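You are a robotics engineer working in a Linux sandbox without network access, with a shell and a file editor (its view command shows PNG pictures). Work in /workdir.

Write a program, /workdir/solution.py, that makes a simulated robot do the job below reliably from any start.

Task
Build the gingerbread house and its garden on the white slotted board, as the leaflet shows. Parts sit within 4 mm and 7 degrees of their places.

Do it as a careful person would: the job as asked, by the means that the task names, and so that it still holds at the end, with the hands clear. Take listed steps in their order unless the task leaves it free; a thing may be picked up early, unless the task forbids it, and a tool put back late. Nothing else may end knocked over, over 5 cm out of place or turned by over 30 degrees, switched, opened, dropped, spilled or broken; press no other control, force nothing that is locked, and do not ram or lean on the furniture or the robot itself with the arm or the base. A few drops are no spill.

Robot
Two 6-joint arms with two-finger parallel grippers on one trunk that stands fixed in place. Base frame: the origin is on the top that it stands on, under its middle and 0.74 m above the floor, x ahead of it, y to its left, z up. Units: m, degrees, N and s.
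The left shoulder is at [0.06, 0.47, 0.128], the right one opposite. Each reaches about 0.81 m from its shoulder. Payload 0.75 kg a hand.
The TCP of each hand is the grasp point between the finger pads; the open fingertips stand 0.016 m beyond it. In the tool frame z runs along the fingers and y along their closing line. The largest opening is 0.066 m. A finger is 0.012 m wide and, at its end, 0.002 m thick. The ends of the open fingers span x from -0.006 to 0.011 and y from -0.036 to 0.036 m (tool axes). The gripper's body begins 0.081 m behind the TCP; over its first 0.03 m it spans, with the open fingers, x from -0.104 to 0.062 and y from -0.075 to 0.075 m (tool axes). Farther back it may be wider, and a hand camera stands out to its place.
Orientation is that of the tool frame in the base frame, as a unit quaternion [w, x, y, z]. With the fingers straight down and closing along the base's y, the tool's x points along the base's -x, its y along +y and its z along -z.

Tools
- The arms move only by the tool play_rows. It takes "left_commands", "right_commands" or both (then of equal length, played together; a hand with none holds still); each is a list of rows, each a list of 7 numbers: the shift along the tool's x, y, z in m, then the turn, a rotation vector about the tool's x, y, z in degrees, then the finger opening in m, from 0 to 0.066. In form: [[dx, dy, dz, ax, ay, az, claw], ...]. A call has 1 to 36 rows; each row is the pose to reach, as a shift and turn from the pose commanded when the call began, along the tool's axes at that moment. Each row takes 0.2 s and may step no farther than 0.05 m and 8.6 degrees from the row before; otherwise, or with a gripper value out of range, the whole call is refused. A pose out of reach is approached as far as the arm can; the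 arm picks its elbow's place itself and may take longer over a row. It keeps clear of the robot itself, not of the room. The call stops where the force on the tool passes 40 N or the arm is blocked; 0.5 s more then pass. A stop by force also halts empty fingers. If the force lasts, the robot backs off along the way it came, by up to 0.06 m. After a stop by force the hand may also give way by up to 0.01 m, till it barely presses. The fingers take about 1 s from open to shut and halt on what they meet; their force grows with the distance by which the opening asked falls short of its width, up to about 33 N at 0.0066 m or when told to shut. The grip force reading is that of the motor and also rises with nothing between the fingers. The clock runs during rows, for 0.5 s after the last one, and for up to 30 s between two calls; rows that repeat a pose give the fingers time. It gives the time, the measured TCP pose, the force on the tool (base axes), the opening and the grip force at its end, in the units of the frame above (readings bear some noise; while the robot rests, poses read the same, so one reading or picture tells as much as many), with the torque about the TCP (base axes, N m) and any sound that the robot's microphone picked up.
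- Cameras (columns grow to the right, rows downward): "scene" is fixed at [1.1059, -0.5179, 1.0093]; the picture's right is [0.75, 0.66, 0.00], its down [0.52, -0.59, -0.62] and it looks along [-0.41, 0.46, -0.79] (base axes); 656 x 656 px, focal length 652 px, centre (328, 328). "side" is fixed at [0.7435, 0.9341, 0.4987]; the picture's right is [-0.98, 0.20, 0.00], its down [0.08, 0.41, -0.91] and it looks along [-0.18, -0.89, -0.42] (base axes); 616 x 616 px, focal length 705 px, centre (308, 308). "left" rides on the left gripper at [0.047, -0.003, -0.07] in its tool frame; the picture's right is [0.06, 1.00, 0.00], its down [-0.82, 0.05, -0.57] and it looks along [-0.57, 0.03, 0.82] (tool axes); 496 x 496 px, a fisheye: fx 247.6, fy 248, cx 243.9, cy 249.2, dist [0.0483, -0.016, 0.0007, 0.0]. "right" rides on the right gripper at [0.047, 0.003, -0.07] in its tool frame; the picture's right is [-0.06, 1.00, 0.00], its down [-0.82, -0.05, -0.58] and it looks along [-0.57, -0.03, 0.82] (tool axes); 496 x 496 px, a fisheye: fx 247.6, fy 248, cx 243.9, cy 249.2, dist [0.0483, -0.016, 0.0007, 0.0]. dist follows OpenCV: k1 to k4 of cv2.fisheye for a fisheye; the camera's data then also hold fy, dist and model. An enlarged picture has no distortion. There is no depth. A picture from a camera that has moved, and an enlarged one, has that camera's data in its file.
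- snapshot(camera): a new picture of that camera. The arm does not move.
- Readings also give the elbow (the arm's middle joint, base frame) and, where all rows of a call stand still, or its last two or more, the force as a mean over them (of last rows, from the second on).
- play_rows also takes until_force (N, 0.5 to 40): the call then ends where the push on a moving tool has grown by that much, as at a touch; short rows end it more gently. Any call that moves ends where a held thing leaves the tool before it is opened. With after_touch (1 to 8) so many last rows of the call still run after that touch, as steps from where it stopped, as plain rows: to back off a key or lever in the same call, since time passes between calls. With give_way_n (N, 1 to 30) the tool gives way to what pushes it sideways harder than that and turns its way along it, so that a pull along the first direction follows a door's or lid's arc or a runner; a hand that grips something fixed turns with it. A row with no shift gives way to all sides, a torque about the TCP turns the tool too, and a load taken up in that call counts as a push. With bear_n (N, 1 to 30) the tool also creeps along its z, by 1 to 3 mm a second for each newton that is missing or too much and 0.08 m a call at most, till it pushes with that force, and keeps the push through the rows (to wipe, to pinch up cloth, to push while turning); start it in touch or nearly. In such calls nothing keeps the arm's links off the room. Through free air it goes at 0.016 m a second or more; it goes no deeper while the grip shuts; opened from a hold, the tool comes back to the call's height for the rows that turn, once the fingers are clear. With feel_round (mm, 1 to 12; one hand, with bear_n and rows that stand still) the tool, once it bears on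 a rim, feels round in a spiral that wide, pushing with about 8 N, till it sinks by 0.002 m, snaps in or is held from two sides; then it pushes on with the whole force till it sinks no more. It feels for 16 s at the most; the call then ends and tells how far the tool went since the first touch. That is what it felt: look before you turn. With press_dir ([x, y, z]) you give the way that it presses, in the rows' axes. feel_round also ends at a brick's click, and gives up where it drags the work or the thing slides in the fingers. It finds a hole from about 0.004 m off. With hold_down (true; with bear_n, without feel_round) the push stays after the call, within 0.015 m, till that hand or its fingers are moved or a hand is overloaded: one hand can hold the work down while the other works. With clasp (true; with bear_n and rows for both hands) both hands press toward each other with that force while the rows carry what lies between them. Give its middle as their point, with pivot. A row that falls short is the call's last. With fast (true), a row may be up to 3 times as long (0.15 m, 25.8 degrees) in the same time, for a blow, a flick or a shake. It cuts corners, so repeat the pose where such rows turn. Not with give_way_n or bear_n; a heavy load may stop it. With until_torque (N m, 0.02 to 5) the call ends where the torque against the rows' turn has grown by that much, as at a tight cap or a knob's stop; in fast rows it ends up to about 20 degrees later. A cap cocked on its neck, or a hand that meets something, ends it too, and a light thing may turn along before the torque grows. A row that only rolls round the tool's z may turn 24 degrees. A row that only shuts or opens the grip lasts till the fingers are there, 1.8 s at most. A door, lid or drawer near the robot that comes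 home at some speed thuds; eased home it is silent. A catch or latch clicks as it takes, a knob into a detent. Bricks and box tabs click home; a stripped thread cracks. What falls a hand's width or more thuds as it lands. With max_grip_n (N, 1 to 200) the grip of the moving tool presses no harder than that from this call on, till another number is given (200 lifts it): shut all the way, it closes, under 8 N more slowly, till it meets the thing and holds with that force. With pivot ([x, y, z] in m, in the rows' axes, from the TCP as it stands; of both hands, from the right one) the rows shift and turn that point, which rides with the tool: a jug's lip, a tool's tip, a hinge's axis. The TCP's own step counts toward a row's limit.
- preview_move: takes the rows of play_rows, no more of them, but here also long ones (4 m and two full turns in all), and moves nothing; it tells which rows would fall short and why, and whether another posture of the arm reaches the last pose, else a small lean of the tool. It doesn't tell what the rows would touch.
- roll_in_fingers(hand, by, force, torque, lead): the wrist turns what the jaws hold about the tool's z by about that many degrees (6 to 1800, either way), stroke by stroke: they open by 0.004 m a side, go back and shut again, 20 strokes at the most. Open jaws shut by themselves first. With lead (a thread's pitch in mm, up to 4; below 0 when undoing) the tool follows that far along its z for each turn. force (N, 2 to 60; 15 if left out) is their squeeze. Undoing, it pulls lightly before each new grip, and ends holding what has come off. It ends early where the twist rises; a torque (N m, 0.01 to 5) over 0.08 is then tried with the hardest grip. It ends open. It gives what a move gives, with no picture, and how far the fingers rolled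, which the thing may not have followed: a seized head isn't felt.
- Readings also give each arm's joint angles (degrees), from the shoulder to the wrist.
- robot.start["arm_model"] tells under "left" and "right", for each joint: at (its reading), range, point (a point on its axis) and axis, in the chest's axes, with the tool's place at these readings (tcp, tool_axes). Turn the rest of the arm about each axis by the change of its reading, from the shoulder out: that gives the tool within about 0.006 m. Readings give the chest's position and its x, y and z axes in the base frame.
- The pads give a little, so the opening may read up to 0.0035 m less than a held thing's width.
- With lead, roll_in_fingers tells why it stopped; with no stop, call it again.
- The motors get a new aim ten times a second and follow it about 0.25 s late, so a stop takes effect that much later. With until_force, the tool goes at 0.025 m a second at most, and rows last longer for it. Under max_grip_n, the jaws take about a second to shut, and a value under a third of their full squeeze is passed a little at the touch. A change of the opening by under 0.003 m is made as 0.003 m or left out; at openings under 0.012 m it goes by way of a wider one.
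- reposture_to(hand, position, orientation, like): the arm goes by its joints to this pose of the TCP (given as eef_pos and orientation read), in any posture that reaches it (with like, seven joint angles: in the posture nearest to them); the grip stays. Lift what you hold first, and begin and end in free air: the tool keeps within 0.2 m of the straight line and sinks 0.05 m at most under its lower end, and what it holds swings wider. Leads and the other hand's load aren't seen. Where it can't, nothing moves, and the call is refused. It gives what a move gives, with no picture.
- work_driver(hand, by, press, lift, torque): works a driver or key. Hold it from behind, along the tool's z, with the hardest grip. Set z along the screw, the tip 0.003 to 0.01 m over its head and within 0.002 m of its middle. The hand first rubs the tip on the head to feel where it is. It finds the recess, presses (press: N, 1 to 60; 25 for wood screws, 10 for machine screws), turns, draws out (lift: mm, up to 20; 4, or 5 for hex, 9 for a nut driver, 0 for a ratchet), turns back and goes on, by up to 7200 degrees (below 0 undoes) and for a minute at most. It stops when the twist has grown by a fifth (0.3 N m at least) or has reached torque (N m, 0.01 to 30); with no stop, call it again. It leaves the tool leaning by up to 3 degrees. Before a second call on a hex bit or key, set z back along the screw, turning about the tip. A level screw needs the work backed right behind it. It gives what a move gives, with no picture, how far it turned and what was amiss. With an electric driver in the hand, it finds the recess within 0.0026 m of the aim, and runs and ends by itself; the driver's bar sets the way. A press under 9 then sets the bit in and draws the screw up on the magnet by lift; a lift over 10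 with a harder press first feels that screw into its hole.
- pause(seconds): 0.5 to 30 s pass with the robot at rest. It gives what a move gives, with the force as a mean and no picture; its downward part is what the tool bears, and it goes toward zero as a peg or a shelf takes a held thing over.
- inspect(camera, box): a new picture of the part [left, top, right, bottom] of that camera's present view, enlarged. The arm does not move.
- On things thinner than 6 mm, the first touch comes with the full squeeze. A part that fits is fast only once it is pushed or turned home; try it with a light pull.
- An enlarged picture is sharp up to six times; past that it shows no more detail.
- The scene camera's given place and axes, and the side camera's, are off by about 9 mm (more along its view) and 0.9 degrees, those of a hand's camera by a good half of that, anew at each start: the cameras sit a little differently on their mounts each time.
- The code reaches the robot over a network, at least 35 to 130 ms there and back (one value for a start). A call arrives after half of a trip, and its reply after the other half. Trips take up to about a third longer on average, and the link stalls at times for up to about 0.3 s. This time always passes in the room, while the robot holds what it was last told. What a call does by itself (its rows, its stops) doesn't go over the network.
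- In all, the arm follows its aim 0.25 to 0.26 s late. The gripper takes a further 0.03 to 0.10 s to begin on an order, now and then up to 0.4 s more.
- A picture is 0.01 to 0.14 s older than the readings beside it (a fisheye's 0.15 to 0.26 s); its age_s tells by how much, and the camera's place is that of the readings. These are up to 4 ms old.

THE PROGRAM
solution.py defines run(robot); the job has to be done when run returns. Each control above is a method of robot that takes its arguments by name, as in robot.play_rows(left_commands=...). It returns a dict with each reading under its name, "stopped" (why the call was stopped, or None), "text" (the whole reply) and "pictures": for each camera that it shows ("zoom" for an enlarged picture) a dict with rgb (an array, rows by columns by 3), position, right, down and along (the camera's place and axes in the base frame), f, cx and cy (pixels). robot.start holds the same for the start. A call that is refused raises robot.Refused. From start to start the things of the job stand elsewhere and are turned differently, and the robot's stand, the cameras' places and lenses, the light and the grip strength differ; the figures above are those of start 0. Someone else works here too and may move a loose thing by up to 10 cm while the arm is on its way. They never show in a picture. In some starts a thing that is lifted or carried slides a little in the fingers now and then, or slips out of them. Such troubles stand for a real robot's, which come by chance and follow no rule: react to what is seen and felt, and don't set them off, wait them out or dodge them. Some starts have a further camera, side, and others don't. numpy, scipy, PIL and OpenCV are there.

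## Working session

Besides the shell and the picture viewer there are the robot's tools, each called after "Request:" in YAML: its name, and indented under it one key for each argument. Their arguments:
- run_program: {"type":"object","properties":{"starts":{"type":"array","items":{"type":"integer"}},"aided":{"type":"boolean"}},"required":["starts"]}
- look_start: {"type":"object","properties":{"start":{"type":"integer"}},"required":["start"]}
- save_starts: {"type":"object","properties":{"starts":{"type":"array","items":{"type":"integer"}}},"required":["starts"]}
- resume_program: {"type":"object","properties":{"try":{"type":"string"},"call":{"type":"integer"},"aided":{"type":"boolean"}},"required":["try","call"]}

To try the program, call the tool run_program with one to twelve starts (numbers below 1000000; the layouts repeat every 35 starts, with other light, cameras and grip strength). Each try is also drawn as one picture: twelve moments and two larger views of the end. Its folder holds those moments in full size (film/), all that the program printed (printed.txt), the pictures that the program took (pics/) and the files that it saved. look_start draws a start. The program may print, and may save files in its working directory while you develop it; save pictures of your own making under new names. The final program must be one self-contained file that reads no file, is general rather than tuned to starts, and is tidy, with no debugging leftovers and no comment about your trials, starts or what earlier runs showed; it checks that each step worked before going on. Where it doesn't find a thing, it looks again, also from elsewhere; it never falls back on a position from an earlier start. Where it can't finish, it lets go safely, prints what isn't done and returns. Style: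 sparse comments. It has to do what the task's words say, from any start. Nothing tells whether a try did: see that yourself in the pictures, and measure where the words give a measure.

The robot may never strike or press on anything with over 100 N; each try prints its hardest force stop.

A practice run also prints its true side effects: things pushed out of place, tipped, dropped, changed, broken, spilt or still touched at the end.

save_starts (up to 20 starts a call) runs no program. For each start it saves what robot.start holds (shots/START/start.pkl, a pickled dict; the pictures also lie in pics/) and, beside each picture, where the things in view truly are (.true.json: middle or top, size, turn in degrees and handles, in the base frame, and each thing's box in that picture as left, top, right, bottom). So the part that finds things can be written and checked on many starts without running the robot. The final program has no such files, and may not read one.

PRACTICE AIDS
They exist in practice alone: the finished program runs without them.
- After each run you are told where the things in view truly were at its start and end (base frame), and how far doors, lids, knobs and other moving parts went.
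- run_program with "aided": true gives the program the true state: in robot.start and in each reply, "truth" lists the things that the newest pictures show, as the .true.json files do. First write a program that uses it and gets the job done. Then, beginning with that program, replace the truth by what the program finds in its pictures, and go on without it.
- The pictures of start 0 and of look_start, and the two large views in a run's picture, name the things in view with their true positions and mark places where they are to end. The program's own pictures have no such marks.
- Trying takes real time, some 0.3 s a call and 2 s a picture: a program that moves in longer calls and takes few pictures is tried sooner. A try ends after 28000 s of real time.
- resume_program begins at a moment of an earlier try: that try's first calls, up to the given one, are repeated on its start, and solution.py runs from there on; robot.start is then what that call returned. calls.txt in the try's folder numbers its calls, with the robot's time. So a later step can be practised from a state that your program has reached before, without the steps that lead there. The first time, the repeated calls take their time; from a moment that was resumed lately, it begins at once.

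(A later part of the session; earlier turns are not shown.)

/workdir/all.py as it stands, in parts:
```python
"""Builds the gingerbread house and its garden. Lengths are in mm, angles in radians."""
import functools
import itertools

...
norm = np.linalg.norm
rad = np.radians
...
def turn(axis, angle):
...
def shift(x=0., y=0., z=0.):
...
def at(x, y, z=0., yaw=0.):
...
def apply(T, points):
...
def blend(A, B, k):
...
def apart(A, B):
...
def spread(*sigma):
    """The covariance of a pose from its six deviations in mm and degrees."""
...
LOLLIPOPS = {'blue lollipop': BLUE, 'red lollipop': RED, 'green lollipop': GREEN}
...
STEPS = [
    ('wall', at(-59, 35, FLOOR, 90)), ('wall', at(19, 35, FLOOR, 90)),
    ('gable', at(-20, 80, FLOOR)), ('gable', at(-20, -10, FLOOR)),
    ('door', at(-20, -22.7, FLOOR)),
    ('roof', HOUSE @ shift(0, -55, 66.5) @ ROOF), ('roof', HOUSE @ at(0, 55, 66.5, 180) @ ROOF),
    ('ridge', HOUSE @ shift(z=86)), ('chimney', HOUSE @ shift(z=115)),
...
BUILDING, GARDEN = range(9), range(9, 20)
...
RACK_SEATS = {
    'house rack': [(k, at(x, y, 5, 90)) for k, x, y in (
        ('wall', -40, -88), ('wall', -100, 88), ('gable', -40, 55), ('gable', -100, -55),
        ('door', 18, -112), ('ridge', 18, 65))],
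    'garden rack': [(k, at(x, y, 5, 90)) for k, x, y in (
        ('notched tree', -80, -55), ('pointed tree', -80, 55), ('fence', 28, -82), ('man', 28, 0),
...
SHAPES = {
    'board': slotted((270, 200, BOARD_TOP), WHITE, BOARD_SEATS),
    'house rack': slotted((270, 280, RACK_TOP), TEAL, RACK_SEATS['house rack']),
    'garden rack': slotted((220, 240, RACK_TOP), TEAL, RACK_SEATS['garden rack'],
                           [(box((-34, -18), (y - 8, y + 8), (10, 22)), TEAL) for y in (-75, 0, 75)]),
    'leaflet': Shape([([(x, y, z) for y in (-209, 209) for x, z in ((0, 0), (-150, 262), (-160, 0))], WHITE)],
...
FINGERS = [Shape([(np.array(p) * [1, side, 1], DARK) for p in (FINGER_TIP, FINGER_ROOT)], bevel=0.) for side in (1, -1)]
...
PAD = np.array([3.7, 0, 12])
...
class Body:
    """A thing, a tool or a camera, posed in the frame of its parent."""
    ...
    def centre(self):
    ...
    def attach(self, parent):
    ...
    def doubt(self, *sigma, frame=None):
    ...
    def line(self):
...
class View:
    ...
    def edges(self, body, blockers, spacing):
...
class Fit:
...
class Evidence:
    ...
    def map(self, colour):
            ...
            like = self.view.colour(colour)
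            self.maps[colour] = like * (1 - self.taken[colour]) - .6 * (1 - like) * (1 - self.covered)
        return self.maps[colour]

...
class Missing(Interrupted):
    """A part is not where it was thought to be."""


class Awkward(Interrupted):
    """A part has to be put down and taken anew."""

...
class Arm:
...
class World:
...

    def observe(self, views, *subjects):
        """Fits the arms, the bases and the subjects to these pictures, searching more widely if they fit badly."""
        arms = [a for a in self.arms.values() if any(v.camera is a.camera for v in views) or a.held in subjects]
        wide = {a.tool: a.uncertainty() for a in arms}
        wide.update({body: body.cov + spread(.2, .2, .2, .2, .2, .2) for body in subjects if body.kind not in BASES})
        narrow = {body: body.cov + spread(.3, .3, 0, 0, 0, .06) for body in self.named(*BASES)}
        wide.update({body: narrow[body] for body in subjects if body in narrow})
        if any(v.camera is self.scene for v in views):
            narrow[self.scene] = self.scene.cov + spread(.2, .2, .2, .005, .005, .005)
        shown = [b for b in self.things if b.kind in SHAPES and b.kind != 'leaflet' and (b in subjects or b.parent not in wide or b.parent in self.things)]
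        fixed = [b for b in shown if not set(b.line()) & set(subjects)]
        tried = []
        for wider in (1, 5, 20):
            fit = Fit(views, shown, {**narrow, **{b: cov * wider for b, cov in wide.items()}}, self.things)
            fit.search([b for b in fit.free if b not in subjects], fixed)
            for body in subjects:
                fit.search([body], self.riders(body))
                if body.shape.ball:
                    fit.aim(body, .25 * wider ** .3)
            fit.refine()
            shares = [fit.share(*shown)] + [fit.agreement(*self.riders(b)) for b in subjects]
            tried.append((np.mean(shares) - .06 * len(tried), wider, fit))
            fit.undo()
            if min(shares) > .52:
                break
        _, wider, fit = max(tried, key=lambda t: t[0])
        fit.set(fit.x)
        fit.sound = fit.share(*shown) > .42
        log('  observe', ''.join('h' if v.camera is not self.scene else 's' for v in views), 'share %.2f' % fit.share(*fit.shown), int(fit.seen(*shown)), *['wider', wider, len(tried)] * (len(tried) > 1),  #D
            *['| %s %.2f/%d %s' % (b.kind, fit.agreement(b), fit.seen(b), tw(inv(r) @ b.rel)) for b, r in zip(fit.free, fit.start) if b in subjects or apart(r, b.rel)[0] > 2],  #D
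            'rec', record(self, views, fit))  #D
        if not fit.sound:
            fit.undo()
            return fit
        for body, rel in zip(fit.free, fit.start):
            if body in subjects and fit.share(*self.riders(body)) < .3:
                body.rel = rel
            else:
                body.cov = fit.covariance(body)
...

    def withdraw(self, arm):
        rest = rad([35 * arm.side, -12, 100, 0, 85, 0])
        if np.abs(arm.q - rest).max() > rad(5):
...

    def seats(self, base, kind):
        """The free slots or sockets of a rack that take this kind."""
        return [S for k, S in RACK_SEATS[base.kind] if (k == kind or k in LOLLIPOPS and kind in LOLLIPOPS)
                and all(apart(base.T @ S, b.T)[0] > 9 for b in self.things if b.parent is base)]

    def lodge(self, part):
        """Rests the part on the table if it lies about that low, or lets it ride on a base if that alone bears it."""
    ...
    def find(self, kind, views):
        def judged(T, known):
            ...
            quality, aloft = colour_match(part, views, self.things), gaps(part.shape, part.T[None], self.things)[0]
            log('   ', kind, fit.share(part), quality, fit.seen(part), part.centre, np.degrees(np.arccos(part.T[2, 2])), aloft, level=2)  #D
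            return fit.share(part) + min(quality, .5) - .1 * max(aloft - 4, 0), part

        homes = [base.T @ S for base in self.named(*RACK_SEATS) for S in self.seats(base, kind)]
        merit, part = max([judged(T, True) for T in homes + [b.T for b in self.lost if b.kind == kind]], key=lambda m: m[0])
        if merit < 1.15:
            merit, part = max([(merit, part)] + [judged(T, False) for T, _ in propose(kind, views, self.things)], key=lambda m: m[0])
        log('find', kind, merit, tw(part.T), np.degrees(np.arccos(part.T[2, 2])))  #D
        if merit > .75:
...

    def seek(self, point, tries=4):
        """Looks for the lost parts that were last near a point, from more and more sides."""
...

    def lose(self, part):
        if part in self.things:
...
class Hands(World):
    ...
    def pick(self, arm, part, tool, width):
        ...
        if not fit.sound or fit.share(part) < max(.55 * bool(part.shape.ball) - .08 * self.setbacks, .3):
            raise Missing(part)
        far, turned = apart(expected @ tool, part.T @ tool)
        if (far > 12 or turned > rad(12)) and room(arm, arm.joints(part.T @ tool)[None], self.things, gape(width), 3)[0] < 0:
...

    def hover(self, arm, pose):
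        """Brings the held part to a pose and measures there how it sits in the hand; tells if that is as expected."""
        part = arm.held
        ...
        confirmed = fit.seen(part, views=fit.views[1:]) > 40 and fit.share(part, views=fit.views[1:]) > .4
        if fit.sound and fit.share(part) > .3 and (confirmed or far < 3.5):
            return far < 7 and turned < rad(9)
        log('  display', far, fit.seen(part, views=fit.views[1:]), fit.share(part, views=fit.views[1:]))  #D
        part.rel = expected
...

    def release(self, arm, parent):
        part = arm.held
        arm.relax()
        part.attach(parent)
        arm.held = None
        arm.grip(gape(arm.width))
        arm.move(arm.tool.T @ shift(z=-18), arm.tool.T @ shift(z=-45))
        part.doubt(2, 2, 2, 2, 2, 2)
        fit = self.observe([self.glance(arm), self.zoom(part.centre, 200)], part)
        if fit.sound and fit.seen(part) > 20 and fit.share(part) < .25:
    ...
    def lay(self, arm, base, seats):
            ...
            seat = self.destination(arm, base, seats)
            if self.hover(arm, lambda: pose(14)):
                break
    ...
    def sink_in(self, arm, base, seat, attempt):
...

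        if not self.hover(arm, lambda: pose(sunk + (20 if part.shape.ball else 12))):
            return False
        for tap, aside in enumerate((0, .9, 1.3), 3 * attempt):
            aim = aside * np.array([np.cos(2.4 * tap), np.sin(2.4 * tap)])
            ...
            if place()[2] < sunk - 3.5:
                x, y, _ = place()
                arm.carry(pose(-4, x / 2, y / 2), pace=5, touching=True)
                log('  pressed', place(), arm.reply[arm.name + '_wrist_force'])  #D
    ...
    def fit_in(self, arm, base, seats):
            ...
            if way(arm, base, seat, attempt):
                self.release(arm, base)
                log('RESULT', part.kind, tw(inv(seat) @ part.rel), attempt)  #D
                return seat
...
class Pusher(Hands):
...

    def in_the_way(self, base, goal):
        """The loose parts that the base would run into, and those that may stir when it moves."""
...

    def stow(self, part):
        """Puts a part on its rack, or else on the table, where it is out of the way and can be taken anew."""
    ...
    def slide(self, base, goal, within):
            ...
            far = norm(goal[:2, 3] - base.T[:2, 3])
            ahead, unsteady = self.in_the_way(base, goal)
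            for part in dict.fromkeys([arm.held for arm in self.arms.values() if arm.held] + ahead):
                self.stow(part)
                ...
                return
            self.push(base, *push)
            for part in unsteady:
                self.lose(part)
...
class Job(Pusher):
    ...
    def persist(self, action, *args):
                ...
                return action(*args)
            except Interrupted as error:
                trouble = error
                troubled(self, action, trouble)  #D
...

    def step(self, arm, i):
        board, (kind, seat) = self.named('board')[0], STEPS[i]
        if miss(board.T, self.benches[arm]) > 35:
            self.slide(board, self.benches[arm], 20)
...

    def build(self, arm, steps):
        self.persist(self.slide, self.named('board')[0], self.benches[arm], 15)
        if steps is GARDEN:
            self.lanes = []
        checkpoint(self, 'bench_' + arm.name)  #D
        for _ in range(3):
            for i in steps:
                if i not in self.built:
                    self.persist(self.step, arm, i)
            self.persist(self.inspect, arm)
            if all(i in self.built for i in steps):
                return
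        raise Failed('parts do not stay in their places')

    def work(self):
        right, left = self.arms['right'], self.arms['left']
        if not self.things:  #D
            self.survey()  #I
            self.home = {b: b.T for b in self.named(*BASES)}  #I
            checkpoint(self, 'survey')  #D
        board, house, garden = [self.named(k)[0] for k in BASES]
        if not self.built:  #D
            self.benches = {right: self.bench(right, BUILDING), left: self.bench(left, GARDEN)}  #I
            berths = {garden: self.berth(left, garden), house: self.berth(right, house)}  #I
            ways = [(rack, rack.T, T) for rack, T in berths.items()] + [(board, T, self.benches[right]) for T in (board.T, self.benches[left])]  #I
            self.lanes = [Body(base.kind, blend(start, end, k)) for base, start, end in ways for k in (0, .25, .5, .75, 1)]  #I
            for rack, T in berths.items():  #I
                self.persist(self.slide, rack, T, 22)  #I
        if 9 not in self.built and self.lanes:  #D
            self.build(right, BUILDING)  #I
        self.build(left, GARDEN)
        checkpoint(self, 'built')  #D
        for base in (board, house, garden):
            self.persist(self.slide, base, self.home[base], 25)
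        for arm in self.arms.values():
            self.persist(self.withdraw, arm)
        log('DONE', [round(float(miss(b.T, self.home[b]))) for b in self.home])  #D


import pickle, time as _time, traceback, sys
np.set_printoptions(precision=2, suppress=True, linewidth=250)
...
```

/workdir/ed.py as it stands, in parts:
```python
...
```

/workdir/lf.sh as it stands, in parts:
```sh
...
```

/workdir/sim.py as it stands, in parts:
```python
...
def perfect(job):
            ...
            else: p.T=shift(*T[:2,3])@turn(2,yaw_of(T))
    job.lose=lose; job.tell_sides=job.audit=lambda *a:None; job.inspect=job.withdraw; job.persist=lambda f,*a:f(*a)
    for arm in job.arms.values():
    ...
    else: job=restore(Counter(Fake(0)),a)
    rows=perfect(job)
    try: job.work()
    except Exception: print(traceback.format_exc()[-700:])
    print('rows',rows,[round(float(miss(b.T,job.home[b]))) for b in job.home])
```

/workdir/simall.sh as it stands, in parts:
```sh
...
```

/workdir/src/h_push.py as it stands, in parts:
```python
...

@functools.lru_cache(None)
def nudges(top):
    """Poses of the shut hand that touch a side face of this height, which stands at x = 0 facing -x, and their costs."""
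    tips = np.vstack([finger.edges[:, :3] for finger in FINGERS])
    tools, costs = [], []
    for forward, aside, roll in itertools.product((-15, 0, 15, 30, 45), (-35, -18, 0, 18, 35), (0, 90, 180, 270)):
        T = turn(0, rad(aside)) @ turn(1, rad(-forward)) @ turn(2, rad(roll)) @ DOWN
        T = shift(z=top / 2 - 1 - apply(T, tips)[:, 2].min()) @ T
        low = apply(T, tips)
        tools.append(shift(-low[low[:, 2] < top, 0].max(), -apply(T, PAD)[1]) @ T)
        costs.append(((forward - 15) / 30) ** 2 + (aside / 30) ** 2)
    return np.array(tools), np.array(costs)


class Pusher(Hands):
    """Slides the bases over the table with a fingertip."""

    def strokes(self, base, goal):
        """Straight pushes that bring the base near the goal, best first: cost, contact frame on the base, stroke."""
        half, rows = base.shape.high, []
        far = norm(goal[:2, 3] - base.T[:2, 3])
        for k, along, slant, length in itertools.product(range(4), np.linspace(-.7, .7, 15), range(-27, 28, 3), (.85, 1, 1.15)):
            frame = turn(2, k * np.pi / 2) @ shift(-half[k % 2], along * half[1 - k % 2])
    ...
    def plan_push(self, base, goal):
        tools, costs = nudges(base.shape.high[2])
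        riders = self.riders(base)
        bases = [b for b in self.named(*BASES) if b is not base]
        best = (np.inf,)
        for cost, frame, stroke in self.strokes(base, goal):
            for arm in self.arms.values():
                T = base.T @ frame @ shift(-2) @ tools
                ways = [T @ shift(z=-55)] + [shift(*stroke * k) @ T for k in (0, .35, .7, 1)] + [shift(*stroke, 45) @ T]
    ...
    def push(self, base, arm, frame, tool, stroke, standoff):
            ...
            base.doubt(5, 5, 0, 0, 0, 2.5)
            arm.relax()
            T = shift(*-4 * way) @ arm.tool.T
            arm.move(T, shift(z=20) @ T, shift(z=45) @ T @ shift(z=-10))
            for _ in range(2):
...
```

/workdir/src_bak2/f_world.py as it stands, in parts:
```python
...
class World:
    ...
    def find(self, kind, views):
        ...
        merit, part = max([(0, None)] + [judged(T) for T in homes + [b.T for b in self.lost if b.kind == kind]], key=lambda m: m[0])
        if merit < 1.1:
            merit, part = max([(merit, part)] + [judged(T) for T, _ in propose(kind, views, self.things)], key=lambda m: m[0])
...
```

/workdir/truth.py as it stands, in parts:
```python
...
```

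```bash
cd /workdir && ./lf.sh 019_start160 150 300 | grep -E '^ ?[0-9]' | head -24; ./lf.sh 019_start159 1290 1332 | tail -8;  ./lf.sh 019_start144 1470 1530 | head -12
```

```text
 166 bench left 3.33 [490.3 170 0 -0 -0 -166.9]
 169 ASIDE blue lollipop 33.72 table [280 310 7.33] tilt 90.00 [-2 0 51.5]
 183 observe h share 0.82 513 | tool 0.00/0 [-2.4 0.4 0.1 -0.1 0.2 0.1] | blue lollipop 0.88/70 [3.9 -0.9 -0.9 -1.9 -2.4 -0] rec 9
 185 gripped 18.30 27.00 [-0.4 -0.2 0.3 0.1 -0.2 0.3]
 202 observe hs share 0.89 201 | blue lollipop 0.78/69 [5.2 -0.2 -0.7 -0.5 -4.9 -0.1] rec 10
 202 display 5.29 28.00 0.74
 216 observe hs share 0.83 336 | blue lollipop 0.70/124 [-1.8 1.8 0.3 2 0.9 -0.2] rec 11
 227 observe hs share 0.88 192 | blue lollipop 0.80/66 [8.5 -1.4 -0.4 -1.6 -7.8 -0.8] rec 12
 227 display 8.62 25.00 0.75
 237 observe hs share 0.87 331 | blue lollipop 0.86/116 [1.5 -2 0 -2.2 -1.6 -4] rec 13
 250 observe hs share 0.88 149 | blue lollipop 0.91/62 [5.4 0.6 -1 0.3 -4.1 -0.3] rec 14
 250 display 5.49 22.00 0.80
 260 observe hs share 0.85 278 | blue lollipop 0.82/103 [-0.4 -0.1 -0.2 -0.1 0.7 -8.9] rec 15
 260 TROUBLE slide Awkward('the blue lollipop does not stay still in the hand') call 57 at ['slide', 'stow', 'set_aside', 'lay']
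 260 CHECKPOINT trouble57 call 57 cpu 58 robot t 140.20
 270 observe s share 0.82 1114 rec 16
 275 observe ssss share 0.90 5247 rec 17
 280 observe ssss share 0.90 5244 | red lollipop 0.75/66 [-0.2 -3.1 0.6 -0.5 0.2 0.5] rec 18
 280 audit red lollipop 0.19 69.00 0.77 0.50
 296 observe hs share 0.81 232 | blue lollipop 0.63/87 [0.8 -0.5 -0.4 -0.7 -0.1 0] rec 19
1311 observe h share 0.71 158 | tool 0.00/0 [2.3 0.4 -0.9 0.1 0.1 0.1] rec 81
1314 at edge 7.00 [2.25 -4.16 8.46] [-9.4, -13.4, 15.4]
1318 observe h share 0.72 156 rec 82
1321 at edge 11.00 [-0.09 -4.04 6.62] [-4.5, -9.1, 14.3]
1325 observe h share 0.75 168 rec 83
1329 at edge 5.00 [0.68 -5.47 8.7] [-16.5, -17.5, 18.8]
1331 TROUBLE slide Interrupted('the fingertip does not get down beside the board') call 448 at ['slide', 'push']
1331 CHECKPOINT trouble448 call 448 cpu 144 robot t 840.30
1471 above [0 0] [-0.35 -0.54 16.4] [-0.1 -0 0.1]
1474 touched [1.67 -0.57 8.61] [-5.0, 1.5, 3.7]
1476 pressed [2.23 -0.85 -1.64] [-8.7, 3.7, 4.8]
1487 observe hs share 0.77 1073 | red lollipop 0.77/84 [-3.9 1.6 0.9 3.8 -0.8 0.6] rec 90
1487 RESULT red lollipop [-1.7 0.7 -0.5 3.5 -1.3 1] 0
1487 CHECKPOINT step14 call 489 cpu 174 robot t 980.90
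1493 FETCH green lollipop 11.20 10.60 [1.22 1.22 50.5] tilt 60.00
1494 TROUBLE step Interrupted('no free way') call 489 at ['step', 'fetch', 'pick', 'travel', 'route']
1494 CHECKPOINT trouble489 call 489 cpu 180 robot t 980.90
1509 observe s share 0.74 879 rec 91
1515 observe ssss share 0.85 4013 rec 92
1518 observe ssss share 0.86 4015 | red lollipop 0.68/57 [-2.1 3.4 0.2 6.1 -1.3 -0.2] rec 93
```

```bash
cd /workdir && cp -r src src_bak4 && cat > p.py <<'E'
from ed import *
between('f_world','    def observe(self','        fit.set(fit.x)\n','''    def observe(self, views, *subjects):
        """Fits the arms, the bases and the subjects to these pictures, searching more widely for what fits badly."""
        arms = [a for a in self.arms.values() if any(v.camera is a.camera for v in views) or a.held in subjects]
        tools = {a.tool: a.uncertainty() for a in arms}
        steady = {body: body.cov + spread(.3, .3, 0, 0, 0, .06) for body in self.named(*BASES)}
        own = {body: steady.get(body, body.cov + spread(.2, .2, .2, .2, .2, .2)) for body in subjects}
        if any(v.camera is self.scene for v in views):
            steady[self.scene] = self.scene.cov + spread(.2, .2, .2, .005, .005, .005)
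        shown = [b for b in self.things if b.kind != 'leaflet' and (b in subjects or b.parent not in tools)]
        fixed = [b for b in shown if not set(b.line()) & set(subjects)]

        @functools.lru_cache(None)
        def fitted(wider, looser):
            free = {**steady, **{b: cov * wider for b, cov in tools.items()}, **{b: cov * looser for b, cov in own.items()}}
            fit = Fit(views, shown, free, self.things)
            fit.search([b for b in free if b not in subjects], fixed)
            for body in subjects:
                fit.search([body], self.riders(body))
                if body.shape.ball:
                    fit.aim(body, .25 * looser ** .3)
            fit.refine().undo()
            return fit

        def widen(merit, enough, toll):
            tried = {}
            for factor in (1, 5, 20):
                tried[factor] = merit(factor) - toll * len(tried)
                if merit(factor) > enough:
                    break
            return max(tried, key=tried.get)

        def ground(fit):
            return fit.agreement(*fixed if fit.seen(*fixed) > 60 else shown)

        wider = widen(lambda k: ground(fitted(k, 1)), .55, .05) if tools else 1
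        looser = widen(lambda k: min([fitted(wider, k).agreement(*self.riders(b)) for b in subjects] + [1]), .52, .12)
        fit = fitted(wider, looser)
''')
sub('f_world',"*['wider', wider, len(tried)] * (len(tried) > 1),","*['ground', ground(fit), 'wider', wider, looser, fitted.cache_info().currsize] * (fitted.cache_info().currsize > 1),")
between('f_world','    def seats(self','    def lodge','''    def seats(self, base, kind):
        """The free places on a base that take this kind."""
        places = [S for k, S in RACK_SEATS.get(base.kind, STEPS) if k == kind or base.kind != 'board' and {k, kind} <= {*LOLLIPOPS}]
        return [S for S in places if all(apart(base.T @ S, b.T)[0] > 9 for b in self.things if b.parent is base)]

''')
sub('f_world',"""            log('   ', kind, fit.share(part), quality, fit.seen(part), part.centre, np.degrees(np.arccos(part.T[2, 2])), aloft, level=2)  #D
            return fit.share(part) + min(quality, .5) - .1 * max(aloft - 4, 0), part
""","""            log('   ', kind, fit.share(part), quality, fit.seen(part), part.centre, np.degrees(np.arccos(part.T[2, 2] * .99999)), aloft, level=2)  #D
            return fit.count([part])[1] / (fit.seen(part) + 15) + min(quality, .5) - .1 * max(aloft - 4, 0), part
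""",
"for base in self.named(*RACK_SEATS) for S in self.seats(base, kind)]\n        merit, part","for base in self.named(*BASES) for S in self.seats(base, kind)]\n        merit, part",
"        if merit < 1.15:","        if merit < 1.1:",
"tw(part.T), np.degrees(np.arccos(part.T[2, 2])))  #D","tw(part.T), np.degrees(np.arccos(part.T[2, 2] * .99999)))  #D")
between('f_world','    def seek(self','    def lose(self','''    def seek(self, point, parts, tries):
        """Looks for these lost parts near a point, from more and more sides."""
        arm, views = self.nearest(point), []
        for k in range(tries):
            kinds = [b.kind for b in parts if b in self.lost]
            if not kinds:
                break
            aside = 110 * (k > 1) * np.array([np.cos(2.4 * k), np.sin(2.4 * k), 0])
            views += self.peer(arm, point * [1, 1, 0] + aside, views)
            if k:
                near = views + [self.zoom(point, 430)]
                for kind in kinds:
                    self.find(kind, near)
                log('  seek', point, [b.kind for b in self.lost], 'rec', record(self, near))  #D
        if views:
            self.withdraw(arm)

    def hunt(self, parts):
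        """Seeks lost parts where they were last, where the fixed camera shows their colour, and round each base."""
        parts, visited = list(parts), []

        def visit(point, tries=2):
            if all(norm((point - p)[:2]) > 70 for p in visited) or tries > 2:
                visited.append(point)
                self.seek(point, [b for b in parts if norm(b.centre - point) < 450], tries)

        for part in parts:
            if part in self.lost:
                visit(part.centre)
        for part in parts:
            if part in self.lost:
                for T, quality in propose(part.kind, [self.overview()], self.things):
                    log('  glimpse', part.kind, quality, apply(T, part.shape.centre))  #D
                    if part in self.lost and quality > .15:
                        visited.append(apply(T, part.shape.centre))
                        self.seek(visited[-1], parts, 2)
        for part in parts:
            if part in self.lost:
                self.seek(part.centre + 1, parts, 5)
        for base in self.named(*BASES):
            if all(norm((base.centre - p)[:2]) > 70 for p in visited):
                self.seek(base.centre, parts, 2)

''')
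between('f_world','        parts, visited = list(parts), []','    def lose(self','''        parts, visited = list(parts), []

        def visit(point, wanted):
            if all(norm((point - p)[:2]) > 60 for p in visited):
                visited.append(point)
                self.seek(point, wanted, 2)

        for part in parts:
            if part in self.lost:
                visit(part.centre, [b for b in parts if norm(b.centre - part.centre) < 250])
        for part in parts:
            for T, quality in propose(part.kind, [self.overview()], self.things) if part in self.lost else ():
                log('  glimpse', part.kind, quality, apply(T, part.shape.centre))  #D
                if part in self.lost and quality > .15:
                    visit(apply(T, part.shape.centre), [part])
        for part in parts:
            self.seek(part.centre, [part], 5)
        for base in self.named(*BASES):
            visit(base.centre, parts)

''')
sub('f_world',"""    def withdraw(self, arm):
""",'''    def disengage(self, arm):
        """Draws the hand straight out of a tight spot, upward if it holds something."""
        heights = (0, 25, 50, 85)
        poses = np.array([shift(z=h) @ arm.tool.T if arm.held else arm.tool.T @ shift(z=-.6 * h) for h in heights])
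        q = arm.joints(poses)
        free = np.where(np.isfinite(strain(q, rad(4))), room(arm, q, self.others(arm.held), arm.width, 6, arm.held), -9)
        if free.argmax():
            arm.relax()
            arm.move(poses[free.argmax()])

    def withdraw(self, arm):
''')
sub('c_find',"like * (1 - self.taken[colour]) - .6","like * (1 - self.taken[colour]) * (1 - .5 * self.covered) - .6")

sub('g_hands','''    def hover(self, arm, pose):
''','''    def hover(self, arm, pose, exact=True):
''',
"""        if fit.sound and fit.share(part) > .3 and (confirmed or far < 3.5):
            return far < 7 and turned < rad(9)
""","""        if fit.sound and fit.share(part) > .3 and (confirmed or far < 3.5 or not exact):
            return far < 7 and turned < rad(9) or far < 12 and not exact
""",
"self.hover(arm, lambda: pose(14)):","self.hover(arm, lambda: pose(14), exact=False):",
"""    def release(self, arm, parent):
        part = arm.held
""",'''    def release(self, arm, parent, seat=None):
        """Lets go, backs off, and looks how the part has come to rest."""
        part = arm.held
''',
"""        part.doubt(2, 2, 2, 2, 2, 2)
        fit =""","""        if seat is None:
            part.doubt(2, 2, 2, 2, 2, 2)
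        else:
            part.rel, part.cov = seat, spread(.5, .5, 1.5, 0, 0, 0)
            self.loosen(part)
        fit =""",
"self.release(arm, base)\n","self.release(arm, base, None if part.kind == 'roof' else seat)\n")
between('g_hands',"        if not self.hover(arm, lambda: pose(sunk + (20","        for tap, aside in",'''        def press():
            home = 5 if part.shape.radius < 40 else 3
            while True:
                x, y, z = place()
                depth = z - 15 if z > 13 else -4
                arm.carry(pose(depth, x / 2, y / 2), pace=5, touching=True)
                log('  pressed', depth, place(), arm.reply[arm.name + '_wrist_force'])  #D
                if max(depth + 8, 2) < place()[2] < sunk - 6:
                    circle = [pose(depth - 2, 3 * np.cos(a), 3 * np.sin(a)) for a in np.arange(0, 9, .9)]
                    arm.carry(*circle, pose(depth - 2), pace=3, touching=True)
                    log('  wiggled', place(), arm.reply[arm.name + '_wrist_force'])  #D
                if z <= 13 or place()[2] > depth + 8:
                    return place()[2] < home

        if not self.hover(arm, lambda: pose(sunk + (20 if part.shape.ball else 12))):
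            return False
''')
between('g_hands',"                x, y, _ = place()\n","                break\n        arm.relax()\n        arm.carry(shift(z=sunk","""                if press():
                    return True
""")

between('h_push','@functools.lru_cache(None)\ndef nudges','class Pusher','''@functools.lru_cache(None)
def nudges(top):
    """Poses of the shut hand that touch a side face of this height, which stands at x = 0 facing -x, and their costs.

    A finger whose shank bears on the upper edge is firm: it can push aslant, where a fingertip would slip.
    """
    tips = np.vstack([finger.edges[:, :3] for finger in FINGERS])
    rows = []
    for forward, aside, roll in itertools.product((-25, -12, 0, 14, 30, 45), (-45, -32, -17, 0, 17, 32, 45), (0, 90, 180, 270)):
        T = turn(0, rad(aside)) @ turn(1, rad(-forward)) @ turn(2, rad(roll)) @ DOWN
        T = shift(z=top / 2 - 1 - apply(T, tips)[:, 2].min()) @ T
        low = apply(T, tips)
        if forward > -20 or roll % 180 == 0:
            rows.append((shift(-low[low[:, 2] < top, 0].max(), -apply(T, PAD)[1]) @ T,
                         (min(forward - 5, 35) / 22) ** 2 + (aside / 30) ** 2, forward < (20 if roll % 180 else 5)))
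    return [np.array(column) for column in zip(*rows)]


''')
sub('h_push',"def strokes(self, base, goal):","def strokes(self, base, goal, widest):",
"range(-27, 28, 3)","range(-widest, widest + 1, 3)",
"tools, costs = nudges(base.shape.high[2])\n        riders","tools, costs, firm = nudges(base.shape.high[2])\n        riders",
"""        for cost, frame, stroke in self.strokes(base, goal):
            for arm in self.arms.values():
""","""        for widest, arm in itertools.product((27, 3), self.arms.values()):
            for cost, frame, stroke in self.strokes(base, goal, widest):
""")
E
python3 p.py; grep -n "def plan_push" -A28 src/h_push.py | head -40
```

```text
69:    def plan_push(self, base, goal):
70-        tools, costs, firm = nudges(base.shape.high[2])
71-        riders = self.riders(base)
72-        bases = [b for b in self.named(*BASES) if b is not base]
73-        best = (np.inf,)
74-        for widest, arm in itertools.product((27, 3), self.arms.values()):
75-            for cost, frame, stroke in self.strokes(base, goal, widest):
76-                T = base.T @ frame @ shift(-2) @ tools
77-                ways = [T @ shift(z=-55)] + [shift(*stroke * k) @ T for k in (0, .35, .7, 1)] + [shift(*stroke, 45) @ T]
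78-                q = arm.joints(np.stack(ways, 1))
79-                total = cost / 5 + costs + self.whim(len(costs)) + strain(q).max(1) + 20 * (np.ptp(q[..., 5], axis=1) > 3)
80-                order = np.argsort(total)[:40]
81-                order = order[total[order] < best[0]]
82-                if not len(order):
83-                    continue
84-                near = room(arm, q[order, :2].reshape(-1, 6), [b for b in riders if b is not base], 0, 12, table=False).reshape(-1, 2).min(1)
85-                rest = room(arm, q[order].reshape(-1, 6), self.others(*riders, *bases), 0, 12, table=False).reshape(-1, 6).min(1)
86-                squeeze = room(arm, q[order, :2].reshape(-1, 6), bases, 0, 12, table=False).reshape(-1, 2).min(1)
87-                free = np.minimum(near, rest)
88-                total = total[order] + np.where((free < 3) | (squeeze < -2.5), np.inf, ((12 - free) / 5) ** 2 + ((12 - squeeze) / 5) ** 2)
89-                if total.min() < best[0]:
90-                    i = total.argmin()
91-                    best = total[i], arm, frame, tools[order[i]], stroke, max(1 + squeeze[i] / 2, 2)
92-        return best
93-
94-    def push(self, base, arm, frame, tool, stroke, standoff):
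95-        for other in self.arms.values():
96-            if other is not arm:
97-                self.withdraw(other)
```

```bash
cd /workdir && cat > p.py <<'E'
from ed import *
sub('h_push',"if forward > -20 or roll % 180 == 0:","if forward > -20 or roll == 180:",
"""        for widest, arm in itertools.product((27, 3), self.arms.values()):
            for cost, frame, stroke in self.strokes(base, goal, widest):
""","""        options = [(*s, costs + np.where(firm == (widest > 3), 0, np.inf)) for widest in (24, 3) for s in self.strokes(base, goal, widest)]
        for cost, frame, stroke, costs in options:
            for arm in self.arms.values():
""")
between('h_push','    def in_the_way','    def stow','''    def passing(self, base, start, end):
        """The loose parts on the table, each with its clearances from the base on the way between these poses."""
        way = np.array([blend(start, end, k) for k in np.linspace(0, 1, 16)])
        return [(part, clearance(base.shape, way, [part], 30, table=False)) for part in self.things
                if part.parent is None and part.kind not in BASES + ('leaflet',)]

''')
between('h_push',"            ahead, unsteady = self.in_the_way","            for part in dict.fromkeys","""            ahead = [part for part, free in self.passing(base, base.T, goal)
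                     if free.min() < min(14, free[0] - 4) or free.min() < 4 and not part.shape.ball]
""")
between('h_push',"            self.push(base, *push)\n",None,'''            start = base.T
            self.push(base, *push)
            stirred = [part for part, free in self.passing(base, start, base.T) if free.min() < 4]
            stirred += [part for part in self.named(*LOLLIPOPS) if part.parent is base and part.T[2, 2] < .9]
            for part in stirred:
                self.lose(part)
            self.hunt(stirred)
''')

sub('i_job',"""            except Interrupted as error:
""","""            except (Interrupted, self.robot.Refused, np.linalg.LinAlgError) as error:
""",
"""                    arm.held = None
            self.withdraw(arm)
""","""                    arm.held = None
            self.disengage(arm)
            self.withdraw(arm)
""",
"""    def step(self, arm, i):
        board, (kind, seat) = self.named('board')[0], STEPS[i]
""","""    def open_steps(self, steps=range(len(STEPS))):
        return [i for i in steps if i not in self.built]

    def step(self, arm, steps):
        i = self.open_steps(steps)[0]
        board, (kind, seat) = self.named('board')[0], STEPS[i]
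""")
between('i_job','    def build(self',None,'''    def build(self, arm, steps):
        self.persist(self.slide, self.named('board')[0], self.benches[arm], 15)
        if steps is GARDEN:
            self.lanes = []
        checkpoint(self, 'bench_' + arm.name)  #D
        for _ in range(2 * len(steps)):
            self.persist(self.step, arm, steps)
            if not self.open_steps(steps):
                self.persist(self.inspect, arm)
            if not self.open_steps(steps):
                return
        raise Failed('parts do not stay in their places')

    def make_room(self):
        """Chooses a bench for each arm, and slides the racks aside."""
        right, left = self.arms['right'], self.arms['left']
        board, house, garden = [self.named(k)[0] for k in BASES]
        self.benches = {right: self.bench(right, BUILDING), left: self.bench(left, GARDEN)}
        berths = {garden: self.berth(left, garden), house: self.berth(right, house)}
        ways = [(rack, rack.T, T) for rack, T in berths.items()]
        ways += [(board, T, self.benches[right]) for T in (board.T, self.benches[left])]
        self.lanes = [Body(base.kind, blend(start, end, k)) for base, start, end in ways for k in (0, .25, .5, .75, 1)]
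        for rack, T in berths.items():
            self.persist(self.slide, rack, T, 22)

    def put_back(self):
        for base in [self.named(k)[0] for k in BASES]:
            self.persist(self.slide, base, self.home[base], 25)
        for arm in self.arms.values():
            self.persist(self.withdraw, arm)

    def work(self):
        if not self.things:  #D
            self.survey()  #I
            self.home = {b: b.T for b in self.named(*BASES)}  #I
            checkpoint(self, 'survey')  #D
        for _ in range(3):
            if _ or not self.benches:  #D
                self.make_room()  #I
            for arm, steps in zip(self.arms.values(), (BUILDING, GARDEN)):
                if self.open_steps(steps):
                    self.build(arm, steps)
            checkpoint(self, 'built')  #D
            self.put_back()
            self.persist(self.inspect, self.arms['left'])
            log('DONE', self.open_steps(), [round(float(miss(b.T, self.home[b]))) for b in self.home])  #D
            if not self.open_steps():
                return

    def wind_up(self):
        """Puts down what is held, and leaves the table as orderly as it can."""
        for arm in self.arms.values():
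            with contextlib.suppress(Failed):
                if arm.held:
                    self.persist(lambda: arm.held and self.stow(arm.held))
                self.persist(self.withdraw, arm)
        with contextlib.suppress(Failed):
            if self.home:
                self.put_back()

    def report(self):
        undone = [STEPS[i][0] for i in self.open_steps()]
        undone += ['putting the %s back' % b.kind for b, T in self.home.items() if apart(b.T, T)[0] > 45 or apart(b.T, T)[1] > rad(27)]
        print('Not done: ' + ', '.join(undone) if undone else 'The house and its garden are built.')


def run(robot):
    job = Job(robot)
    try:
        job.work()
    except (Failed, Interrupted) as reason:
        print('Stopped because %s.' % reason)
        job.wind_up()
    job.report()
''')
sub('a_geom','import functools\n','import contextlib\nimport functools\n')
sub('g_hands',"raise Missing(part)\n        far, turned","raise Missing(part)\n        far, turned") 
sub('d_arm','''    """A part is not where it was thought to be."""
''','''    """A part is not where it was thought to be."""

    def __str__(self):
        return 'the %s is not where it should be' % self.args[0].kind
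''')
E
python3 p.py; cat > x3.py <<'E'
RESUME = None
_LOG.update(limit=10, row=4, budget=6000)


def run(robot):
    try:
        robot = Counter(robot)
        job = restore(robot, RESUME) if RESUME else Job(robot)
        job.work()
        job.report()
    except Exception:
        log(traceback.format_exc()); print(traceback.format_exc()[-200:])
E
sed -i "s/job.lose=lose; /job.lose=lose; job.hunt=lambda *a:None; /" sim.py
ls runs/*/cp_survey.pkl | tr '\n' ' '; time G='=====|rows|Error|Interrupted:|Awkward:|Failed:|TOUCH|PUSH board|bench' ./simall.sh runs/019_start160/cp_survey.pkl runs/019_start145/cp_survey.pkl | cut -c1-150
```

```text
runs/015_start2/cp_survey.pkl runs/015_start5/cp_survey.pkl runs/016_start11/cp_survey.pkl runs/016_start12/cp_survey.pkl runs/016_start2/cp_survey.pkl runs/016_start5/cp_survey.pkl runs/017_start13/cp_survey.pkl runs/017_start14/cp_survey.pkl runs/017_start6/cp_survey.pkl runs/017_start8/cp_survey.pkl runs/018_start107/cp_survey.pkl runs/018_start108/cp_survey.pkl runs/018_start109/cp_survey.pkl runs/018_start110/cp_survey.pkl runs/018_start114/cp_survey.pkl runs/018_start121/cp_survey.pkl runs/018_start122/cp_survey.pkl runs/018_start123/cp_survey.pkl runs/018_start124/cp_survey.pkl runs/018_start125/cp_survey.pkl runs/018_start127/cp_survey.pkl runs/018_start130/cp_survey.pkl runs/019_start142/cp_survey.pkl runs/019_start143/cp_survey.pkl runs/019_start144/cp_survey.pkl runs/019_start145/cp_survey.pkl runs/019_start149/cp_survey.pkl runs/019_start157/cp_survey.pkl runs/019_start159/cp_survey.pkl runs/019_start160/cp_survey.pkl ===== runs/019_start160/cp_survey.pkl
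 2 bench right 2.73 [470 -190 0 -0 -0 -166.9]
 8 bench left 3.33 [490.3 170 0 -0 -0 -166.9]
 14 PUSH board [511.4 22.9 0 -0 -0 -166.9] to [470 -190 0 -0 -0 -166.9] 1.64 ('left', array([-40.5, -100 ]), a
 14 PUSH board [492.7 -83.8 0 -0 -0 -165.9] to [470 -190 0 -0 -0 -166.9] 3.75 ('right', array([-54., -100.]), 
 24 PUSH board [469.7 -189.6 0 -0 -0 -168.2] to [490.3 170 0 -0 -0 -166.9] 7.51 ('right', array([27., 100.]), 
 25 PUSH board [479.9 -9.8 0 -0 -0 -168.3] to [490.3 170 0 -0 -0 -166.9] 8.79 ('right', array([40.5, 100 ]), a
 25 PUSH board [506.7 167.7 0 -0 -0 -172.1] to [490.3 170 0 -0 -0 -166.9] 2.80 ('left', array([-135., -50.]), 
 37 PUSH board [492.1 166.4 0 -0 -0 -169.1] to [511.4 22.9 0 -0 -0 -166.9] 1.08 ('left', array([-0., -100.]), 
rows [3560] [11, 1, 4]
===== runs/019_start145/cp_survey.pkl
 1 bench right 2.76 [437.5 -170 0 0 0 89.9]
 15 bench left 2.91 [457.7 210 0 0 0 89.9]
 21 PUSH board [533.1 42.4 0 0 0 89.9] to [437.5 -170 0 0 0 89.9] 1.14 ('left', array([135., -60.]), array([24
 22 PUSH board [485.6 -63.9 0 0 0 89.9] to [437.5 -170 0 0 0 89.9] 9.48 ('right', array([135., -40.]), array([
 29 PUSH board [449.6 -174.2 0 0 0 92.4] to [457.7 210 0 0 0 89.9] 0.94 ('right', array([-135., 10.]), array([
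 30 PUSH board [454.7 17.8 0 0 0 91.1] to [457.7 210 0 0 0 89.9] 3.96 ('right', array([-135., 0.]), array([-16
 65 PUSH board [451 210 0 0 0 91.1] to [533.1 42.4 0 0 0 89.9] 3.67 ('left', array([135., 60.]), array([17., 0
rows [3434] [5, 7, 5]
real	1m9.291s
user	1m34.506s
sys	0m0.570s
```

```bash
cd /workdir && python3 - <<'E'
s=open('sim.py').read()
s=s.replace("    rows=perfect(job)\n","""    rows=perfect(job)
    if os.environ.get('FAST'):
        def step(arm,steps):
            i=job.open_steps(steps)[0]; k,S=STEPS[i]; b=job.named('board')[0]
            if i in (0,9): print('   AT', round(float(miss(b.T,job.benches[arm]))), tw(b.T)[[0,1,5]]-tw(job.benches[arm])[[0,1,5]])
            p=([p for p in job.named(k) if p not in job.built.values()]+[Body(k,S)])[0]; p.parent,p.rel=b,S; job.built[i]=p
        job.step=step
""")
open('sim.py','w').write(s)
E
time FAST=1 G='XXX' ./simall.sh runs/01[89]_*/cp_survey.pkl; for f in v/sim_runs_01[89]_*survey*; do echo -n "${f:15:9} "; grep -E 'PUSH' $f | sed -E "s/.*PUSH (.).*\] ([0-9.]+|inf) (\('(.)|\[).*/\1\4\2/" | sed -E 's/\.[0-9]+//' | tr '\n' ' '; grep -E ' AT|rows|Error|Interrupted:|TOUCH' $f | sed -E 's/ +/ /g' | tr '\n' ' '; echo; done
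```

```text
start107_ gl1 hr4 bl2 br0 br2 bl1 hr1 gl0  AT 2 [-1.1 0.3 0.6]  AT 5 [-5.1 -0.3 -0.5] rows [904] [2, 6, 5] 
start108_ gl1 hr1 bl2 br6 br0 br1 bl2 hr0 gl1  AT 9 [ 7.8 -3.5 0.1]  AT 1 [-1.1 0. 0.1] rows [863] [7, 2, 2] 
start109_ gl2 hr2 bl1 br1 br8 bl1 hr1 gl0  AT 1 [ 1. -0.1 0. ]  AT 10 [ 2.3 -1.2 3.5] rows [965] [3, 6, 5] 
start110_ gl2 hr4 bl1 bl9 br2 br1 br3 bl3 hr1 gl1  AT 7 [ 2.3 -0.4 -2.5]  AT 5 [-1.9 -0.9 1.9] rows [1183] [5, 7, 9] 
start114_ gl1 hr4 bl1 bl9 br3 br0 br8 bl3 bl3 hr1 gl0  AT 13 [ 2.8 1.3 -5. ]  AT 11 [-1.7 -0.5 -4.3] rows [1402] [3, 7, 6] 
start121_ gl4 hr5 hr2 bl1 bl8 br1 br0 br3 bl4 hr0 hr0 gl1  AT 2 [ 1.2 -1.6 -0.3]  AT 2 [ 1.8 -0.1 -0.3] rows [1125] [4, 2, 9] 
start122_ gl2 hr4 hr1 bl1 bl8 br2 br1 br2 bl3 hr1 hr0 gl1  AT 9 [ 2. 2. -3.3]  AT 4 [-0.1 -0.1 -1.4] rows [1341] [4, 0, 5] 
start123_ gl3 hr1 bl1 br6 br1 br1 bl2 hr0 gl0  AT 6 [ 4.5 -1.9 -1.3]  AT 4 [-4.4 -0.4 0.3] rows [1119] [0, 4, 6] 
start124_ gl1 hr1 br5 br5 br4 bl1 hr1 gl0  TOUCH -5.4 0 2 push  AT 4 [ 2.8 -0.4 1.3]  AT 4 [ 0.4 0. -1.3] rows [989] [4, 3, 4] 
start125_ gl1 hr3 bl1 br3 br7 br8 bl2 bl1 hr0 gl1  AT 5 [ 3.5 -0.6 -1.1]  AT 6 [ 1.9 -3.6 -1.8] rows [1144] [6, 3, 5] 
start127_ gl1 hr3 bl3 br1 br3 bl4 hr0 gl1  AT 9 [ 3.3 -0.5 -3.3]  AT 5 [-5.3 -0.6 -0.1] rows [907] [3, 0, 15] 
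start130_ gl1 hr5 bl2 br0 br1 bl4 hr1 gl0  AT 4 [-2.9 1.3 0.8]  AT 2 [ 1.4 -0.1 0.8] rows [1038] [3, 6, 7] 
start142_ gl2 hr2 bl3 br0 br3 bl1 bl0 hr0 gl1  AT 4 [ 1.8 -0.3 1.3]  AT 3 [ 0.8 -0.1 -1.3] rows [1005] [8, 3, 3] 
start143_ gl2 hr1 bl2 br7 br0 br2 bl2 hr1 gl1  AT 7 [ 5.9 -2.6 -1.3]  AT 6 [ 4.7 0.2 -1.3] rows [965] [4, 5, 6] 
start144_ gl1 hr2 bl3 br1 br7 bl1 hr0 gl1  AT 6 [ 5.6 -0.3 0. ]  AT 10 [ 2.3 -1.1 3.6] rows [931] [6, 2, 4] 
start145_ gl1 hr3 bl1 br9 br0 br3 bl3 hr1 gl1  AT 14 [12.1 -4.2 2.5]  AT 7 [-6.7 0. 1.2] rows [1046] [5, 7, 5] 
start149_ gl1 hr4 bl1 bl10 br1 br1 br4 bl2 hr1 gl0  AT 1 [-0.1 -0.2 -0.3]  AT 8 [ 0.3 -0.1 -3.1] rows [1235] [3, 7, 2] 
start157_ gl2 hr4 hr1 bl1 bl7 br1 br0 br3 bl4 hr0 hr0 gl1  AT 2 [ 0.7 -0.8 -0.8]  AT 6 [-6. 0.4 -0.8] rows [1321] [4, 1, 8] 
start159_ gl2 hr1 br6 br5 br4 bl0 hr1 gl0  AT 8 [ 7.6 -1.2 1.4]  AT 12 [-11.7 -1.8 -1.4] rows [948] [3, 4, 3] 
start160_ gl2 hr3 hr0 bl1 br3 br7 br8 bl2 bl1 hr0 hr0 gl2  AT 3 [-0.3 0.4 -1.3]  AT 7 [ 1.8 -3.6 -2.2] rows [1235] [11, 1, 4] 
real	4m4.323s
user	6m53.612s
sys	0m4.064s
```

```bash
cd /workdir && cat > t33.py <<'E'
from dev import *
import re,dev
out=[]
def lg(*a,level=1):
    if a[0]=='find': out.append(a[2])
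dev.log=lg
runs=sorted(glob.glob('runs/01[89]_*/'))[int(sys.argv[1])::2]
for r in runs:
    L=open(r+'log.txt').read().split('\n'); L=L[:next(i for i,l in enumerate(L) if 'CHECKPOINT survey' in l)]
    kinds=[]; txt=''
    for l in L:
        m=re.match(r' *\d+ +find (.*?) (-?[\d.]+) \[',l)
        if m: kinds.append((m[1],float(m[2])))
        m=re.match(r' *\d+ +seek .* rec (\d+)',l)
        if m:
            if any(v>.75 for k,v in kinds) or '149' in r and m[1] in('8','25','10'):
                V,B,A,d=rec(r[5:-1],int(m[1])); W=World.__new__(World)
                for b,p in zip(B,d['parents']):
                    if p>=0: b.attach(B[p])
                old=[]
                for k,v in kinds[::-1]:
                    if v>.75: old.insert(0,B.pop())
                W.things=B; W.lost=[Body(k,at(500,300 if 'lol' in k else -300)) for k,v in kinds]
                for k,v in kinds:
                    n=len(W.things); W.find(k,V)
                    e=min([norm(o.centre-W.things[-1].centre) for o in old if o.kind==k]+[99]) if len(W.things)>n else -1
                    txt+=' %s %.2f>%.2f/%d'%(k[:3],v,out[-1],e)
            kinds=[]
    print(r[14:17],txt,flush=True)
E
(python3 t33.py 0 > v/o0.txt 2>&1 & python3 t33.py 1 > v/o1.txt 2>&1; wait); cat v/o0.txt v/o1.txt
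```

```text
107  blu 1.34>1.22/0 red 1.22>1.14/0 gre 1.31>1.25/0 roo 1.20>1.15/0 roo 1.30>1.21/0 chi 1.15>1.06/0
109  blu 1.42>1.33/0 red 0.98>0.86/0 gre 1.25>1.09/0 roo 1.21>1.16/0 roo 1.24>1.20/0 chi 1.13>1.06/0
114  blu 1.39>1.28/0 red 1.19>1.12/0 gre 1.18>1.10/0 roo 1.18>1.14/0 roo 1.30>1.25/0 chi 0.54>1.06/99 chi 1.02>0.94/0
122  blu 1.29>1.20/0 red 1.17>1.06/0 gre 1.29>1.22/0 roo 1.39>1.36/0 roo 1.25>1.20/0 chi 0.96>0.88/0
124  blu 1.23>1.15/0 red 1.39>1.28/0 gre 1.41>1.33/0 roo 1.36>1.32/0 roo 1.37>1.34/0 chi 1.07>1.09/0
127  blu 1.25>1.18/0 red 1.09>0.90/0 gre 1.36>1.27/0 roo 1.27>1.23/0 roo 1.18>1.05/4 chi 1.21>1.15/0
142  blu 1.33>1.22/0 red 1.23>1.13/0 gre 1.37>1.29/0 roo 1.21>1.16/0 roo 1.21>1.12/0 chi 1.15>1.10/0
144  blu 1.40>1.32/0 red 0.83>0.75/0 gre 1.38>1.27/0 roo 1.08>1.02/0 roo 1.05>1.04/0 chi 1.01>0.97/0
149  blu 1.30>1.21/0 red 1.15>1.09/0 gre 1.16>1.09/0 roo 1.17>1.13/0 roo 1.09>1.06/0 chi 0.62>0.48/-1 chi 0.49>0.42/-1 chi 0.58>0.67/-1
159  blu 1.28>1.20/0 red 1.31>1.20/0 gre 1.41>1.33/0 roo 1.37>1.34/0 roo 1.34>1.30/0 chi 1.18>1.11/0
108  blu 1.22>1.06/0 red 1.16>1.00/0 gre 1.26>1.17/0 roo 1.44>1.39/0 roo 1.35>1.31/0 chi 1.13>1.09/0
110  blu 1.28>1.17/0 red 1.30>1.22/0 gre 1.23>1.05/0 roo 1.27>1.21/0 roo 1.05>1.01/0 chi 1.04>0.98/0
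121  blu 1.36>1.28/0 red 1.34>1.25/0 gre 1.38>1.28/0 roo 1.24>1.21/0 roo 1.25>1.19/0 chi 0.43>0.32/-1 chi 0.79>0.72/-1
123  blu 1.33>1.26/0 red 0.99>0.92/0 gre 1.40>1.29/0 roo 1.40>1.36/0 roo 1.35>1.32/0 chi 1.17>1.01/1
125  blu 1.32>1.24/0 red 1.31>1.24/0 gre 1.35>1.25/0 roo 1.28>1.23/0 roo 1.25>1.19/0 chi 1.13>1.06/1
130  blu 1.39>1.31/0 red 1.40>1.26/0 gre 1.30>1.23/0 roo 1.26>1.24/0 roo 1.39>1.36/0 chi 0.96>0.90/0
143  blu 0.09>0.15/-1 red 1.30>1.24/0 gre 1.19>1.09/0 blu 1.34>1.11/1 roo 1.28>1.24/0 roo 1.18>1.14/0 chi 1.02>0.96/0
145  blu 1.37>1.28/0 red 1.22>1.11/0 gre 1.38>1.22/0 roo 1.27>1.20/0 roo 1.04>1.08/0 chi 0.98>0.90/0
157  blu 1.26>1.21/0 red 1.36>1.21/0 gre 1.38>1.26/0 roo 1.38>1.32/0 roo 1.28>1.24/0 chi 1.03>1.04/0
160  blu 1.39>1.30/0 red 1.21>1.11/0 gre 1.29>1.22/0 roo 1.31>1.28/0 roo 1.32>1.29/0 chi 1.02>1.05/1
```

```bash
cd /workdir && cat > t34.py <<'E'
from dev import *
for r in ('019_start149','018_start121','018_start114','019_start144','019_start143'):
    L=open('runs/%s/log.txt'%r).read().split('CHECKPOINT survey')[0]; n=int(L.split('rec ')[-1].split()[0])
    _,B,A,d=rec(r,n); V=rec(r,2)[0][:1]
    for k in ('chimney','red lollipop','blue lollipop','roof'):
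        o=[b for b in B if b.kind==k][:1]
        print(r[-3:],k,o and o[0].centre.round(),[(apply(T,SHAPES[k].centre).round().astype(int).tolist(),round(float(q),2)) for T,q in propose(k,V,[b for b in B if b not in o])])
E
python3 t34.py
```

```text
149 chimney [] [([366, -406, 14], 0.72), ([372, -408, 26], 0.67), ([373, -407, 15], 0.61)]
149 red lollipop [487. 462.   8.] [([358, -402, 20], 0.72), ([358, -403, 20], 0.72), ([390, -392, 25], 0.54)]
149 blue lollipop [427. 212.  20.] [([426, 203, 23], 0.77), ([423, 207, 16], 0.77), ([435, 185, 47], 0.67)]
149 roof [ 653. -173.   26.] [([653, -176, 24], 0.47), ([656, -179, 27], 0.45), ([653, -181, 28], 0.46)]
121 chimney [ 457. -207.   31.] [([609, -148, 35], 0.08), ([615, -141, 35], 0.07), ([698, -150, 26], 0.06)]
121 red lollipop [514. 470.  16.] [([522, 467, 34], 0.52), ([520, 465, 22], 0.45), ([515, 465, 14], 0.47)]
121 blue lollipop [399. 460.   7.] [([401, 456, 11], 0.73), ([407, 458, 22], 0.74), ([405, 456, 19], 0.69)]
121 roof [ 649. -145.   27.] [([650, -145, 29], 0.4), ([648, -148, 27], 0.39), ([649, -144, 29], 0.36)]
114 chimney [ 365. -404.   14.] [([360, -397, 13], 0.66), ([367, -406, 24], 0.62), ([358, -397, 12], 0.62)]
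114 red lollipop [489. 460.   8.] [([487, 456, 13], 0.23), ([480, 449, 20], 0.26), ([479, 469, 8], 0.22)]
114 blue lollipop [428. 210.  19.] [([419, 216, 18], 0.65), ([424, 204, 27], 0.64), ([413, 212, 28], 0.33)]
114 roof [ 641. -308.   27.] [([638, -307, 30], 0.54), ([638, -304, 26], 0.54), ([636, -299, 20], 0.5)]
144 chimney [ 631. -349.   29.] [([628, -348, 31], 0.52), ([628, -345, 33], 0.49), ([629, -346, 33], 0.52)]
144 red lollipop [524. 145.  19.] [([520, 145, 18], 0.25), ([545, 168, 55], 0.18), ([658, -277, 40], 0.1)]
144 blue lollipop [655. 385.   8.] [([654, 388, 12], 0.84), ([651, 385, 6], 0.84), ([656, 388, 15], 0.82)]
144 roof [ 684. -283.   26.] [([686, -277, 27], 0.52), ([680, -278, 26], 0.48), ([681, -277, 27], 0.49)]
143 chimney [ 521. -383.   30.] [([534, -370, 34], 0.44), ([530, -383, 21], 0.46), ([561, 446, 14], 0.22)]
143 red lollipop [567. 434.  13.] [([577, 444, 12], 0.55), ([577, 443, 13], 0.54), ([578, 444, 16], 0.5)]
143 blue lollipop [335. 455.   8.] [([346, 463, 10], 0.88), ([350, 464, 17], 0.84), ([345, 464, 9], 0.8)]
143 roof [ 646. -246.   26.] [([660, -230, 32], 0.34), ([658, -231, 30], 0.31), ([659, -231, 30], 0.27)]
```

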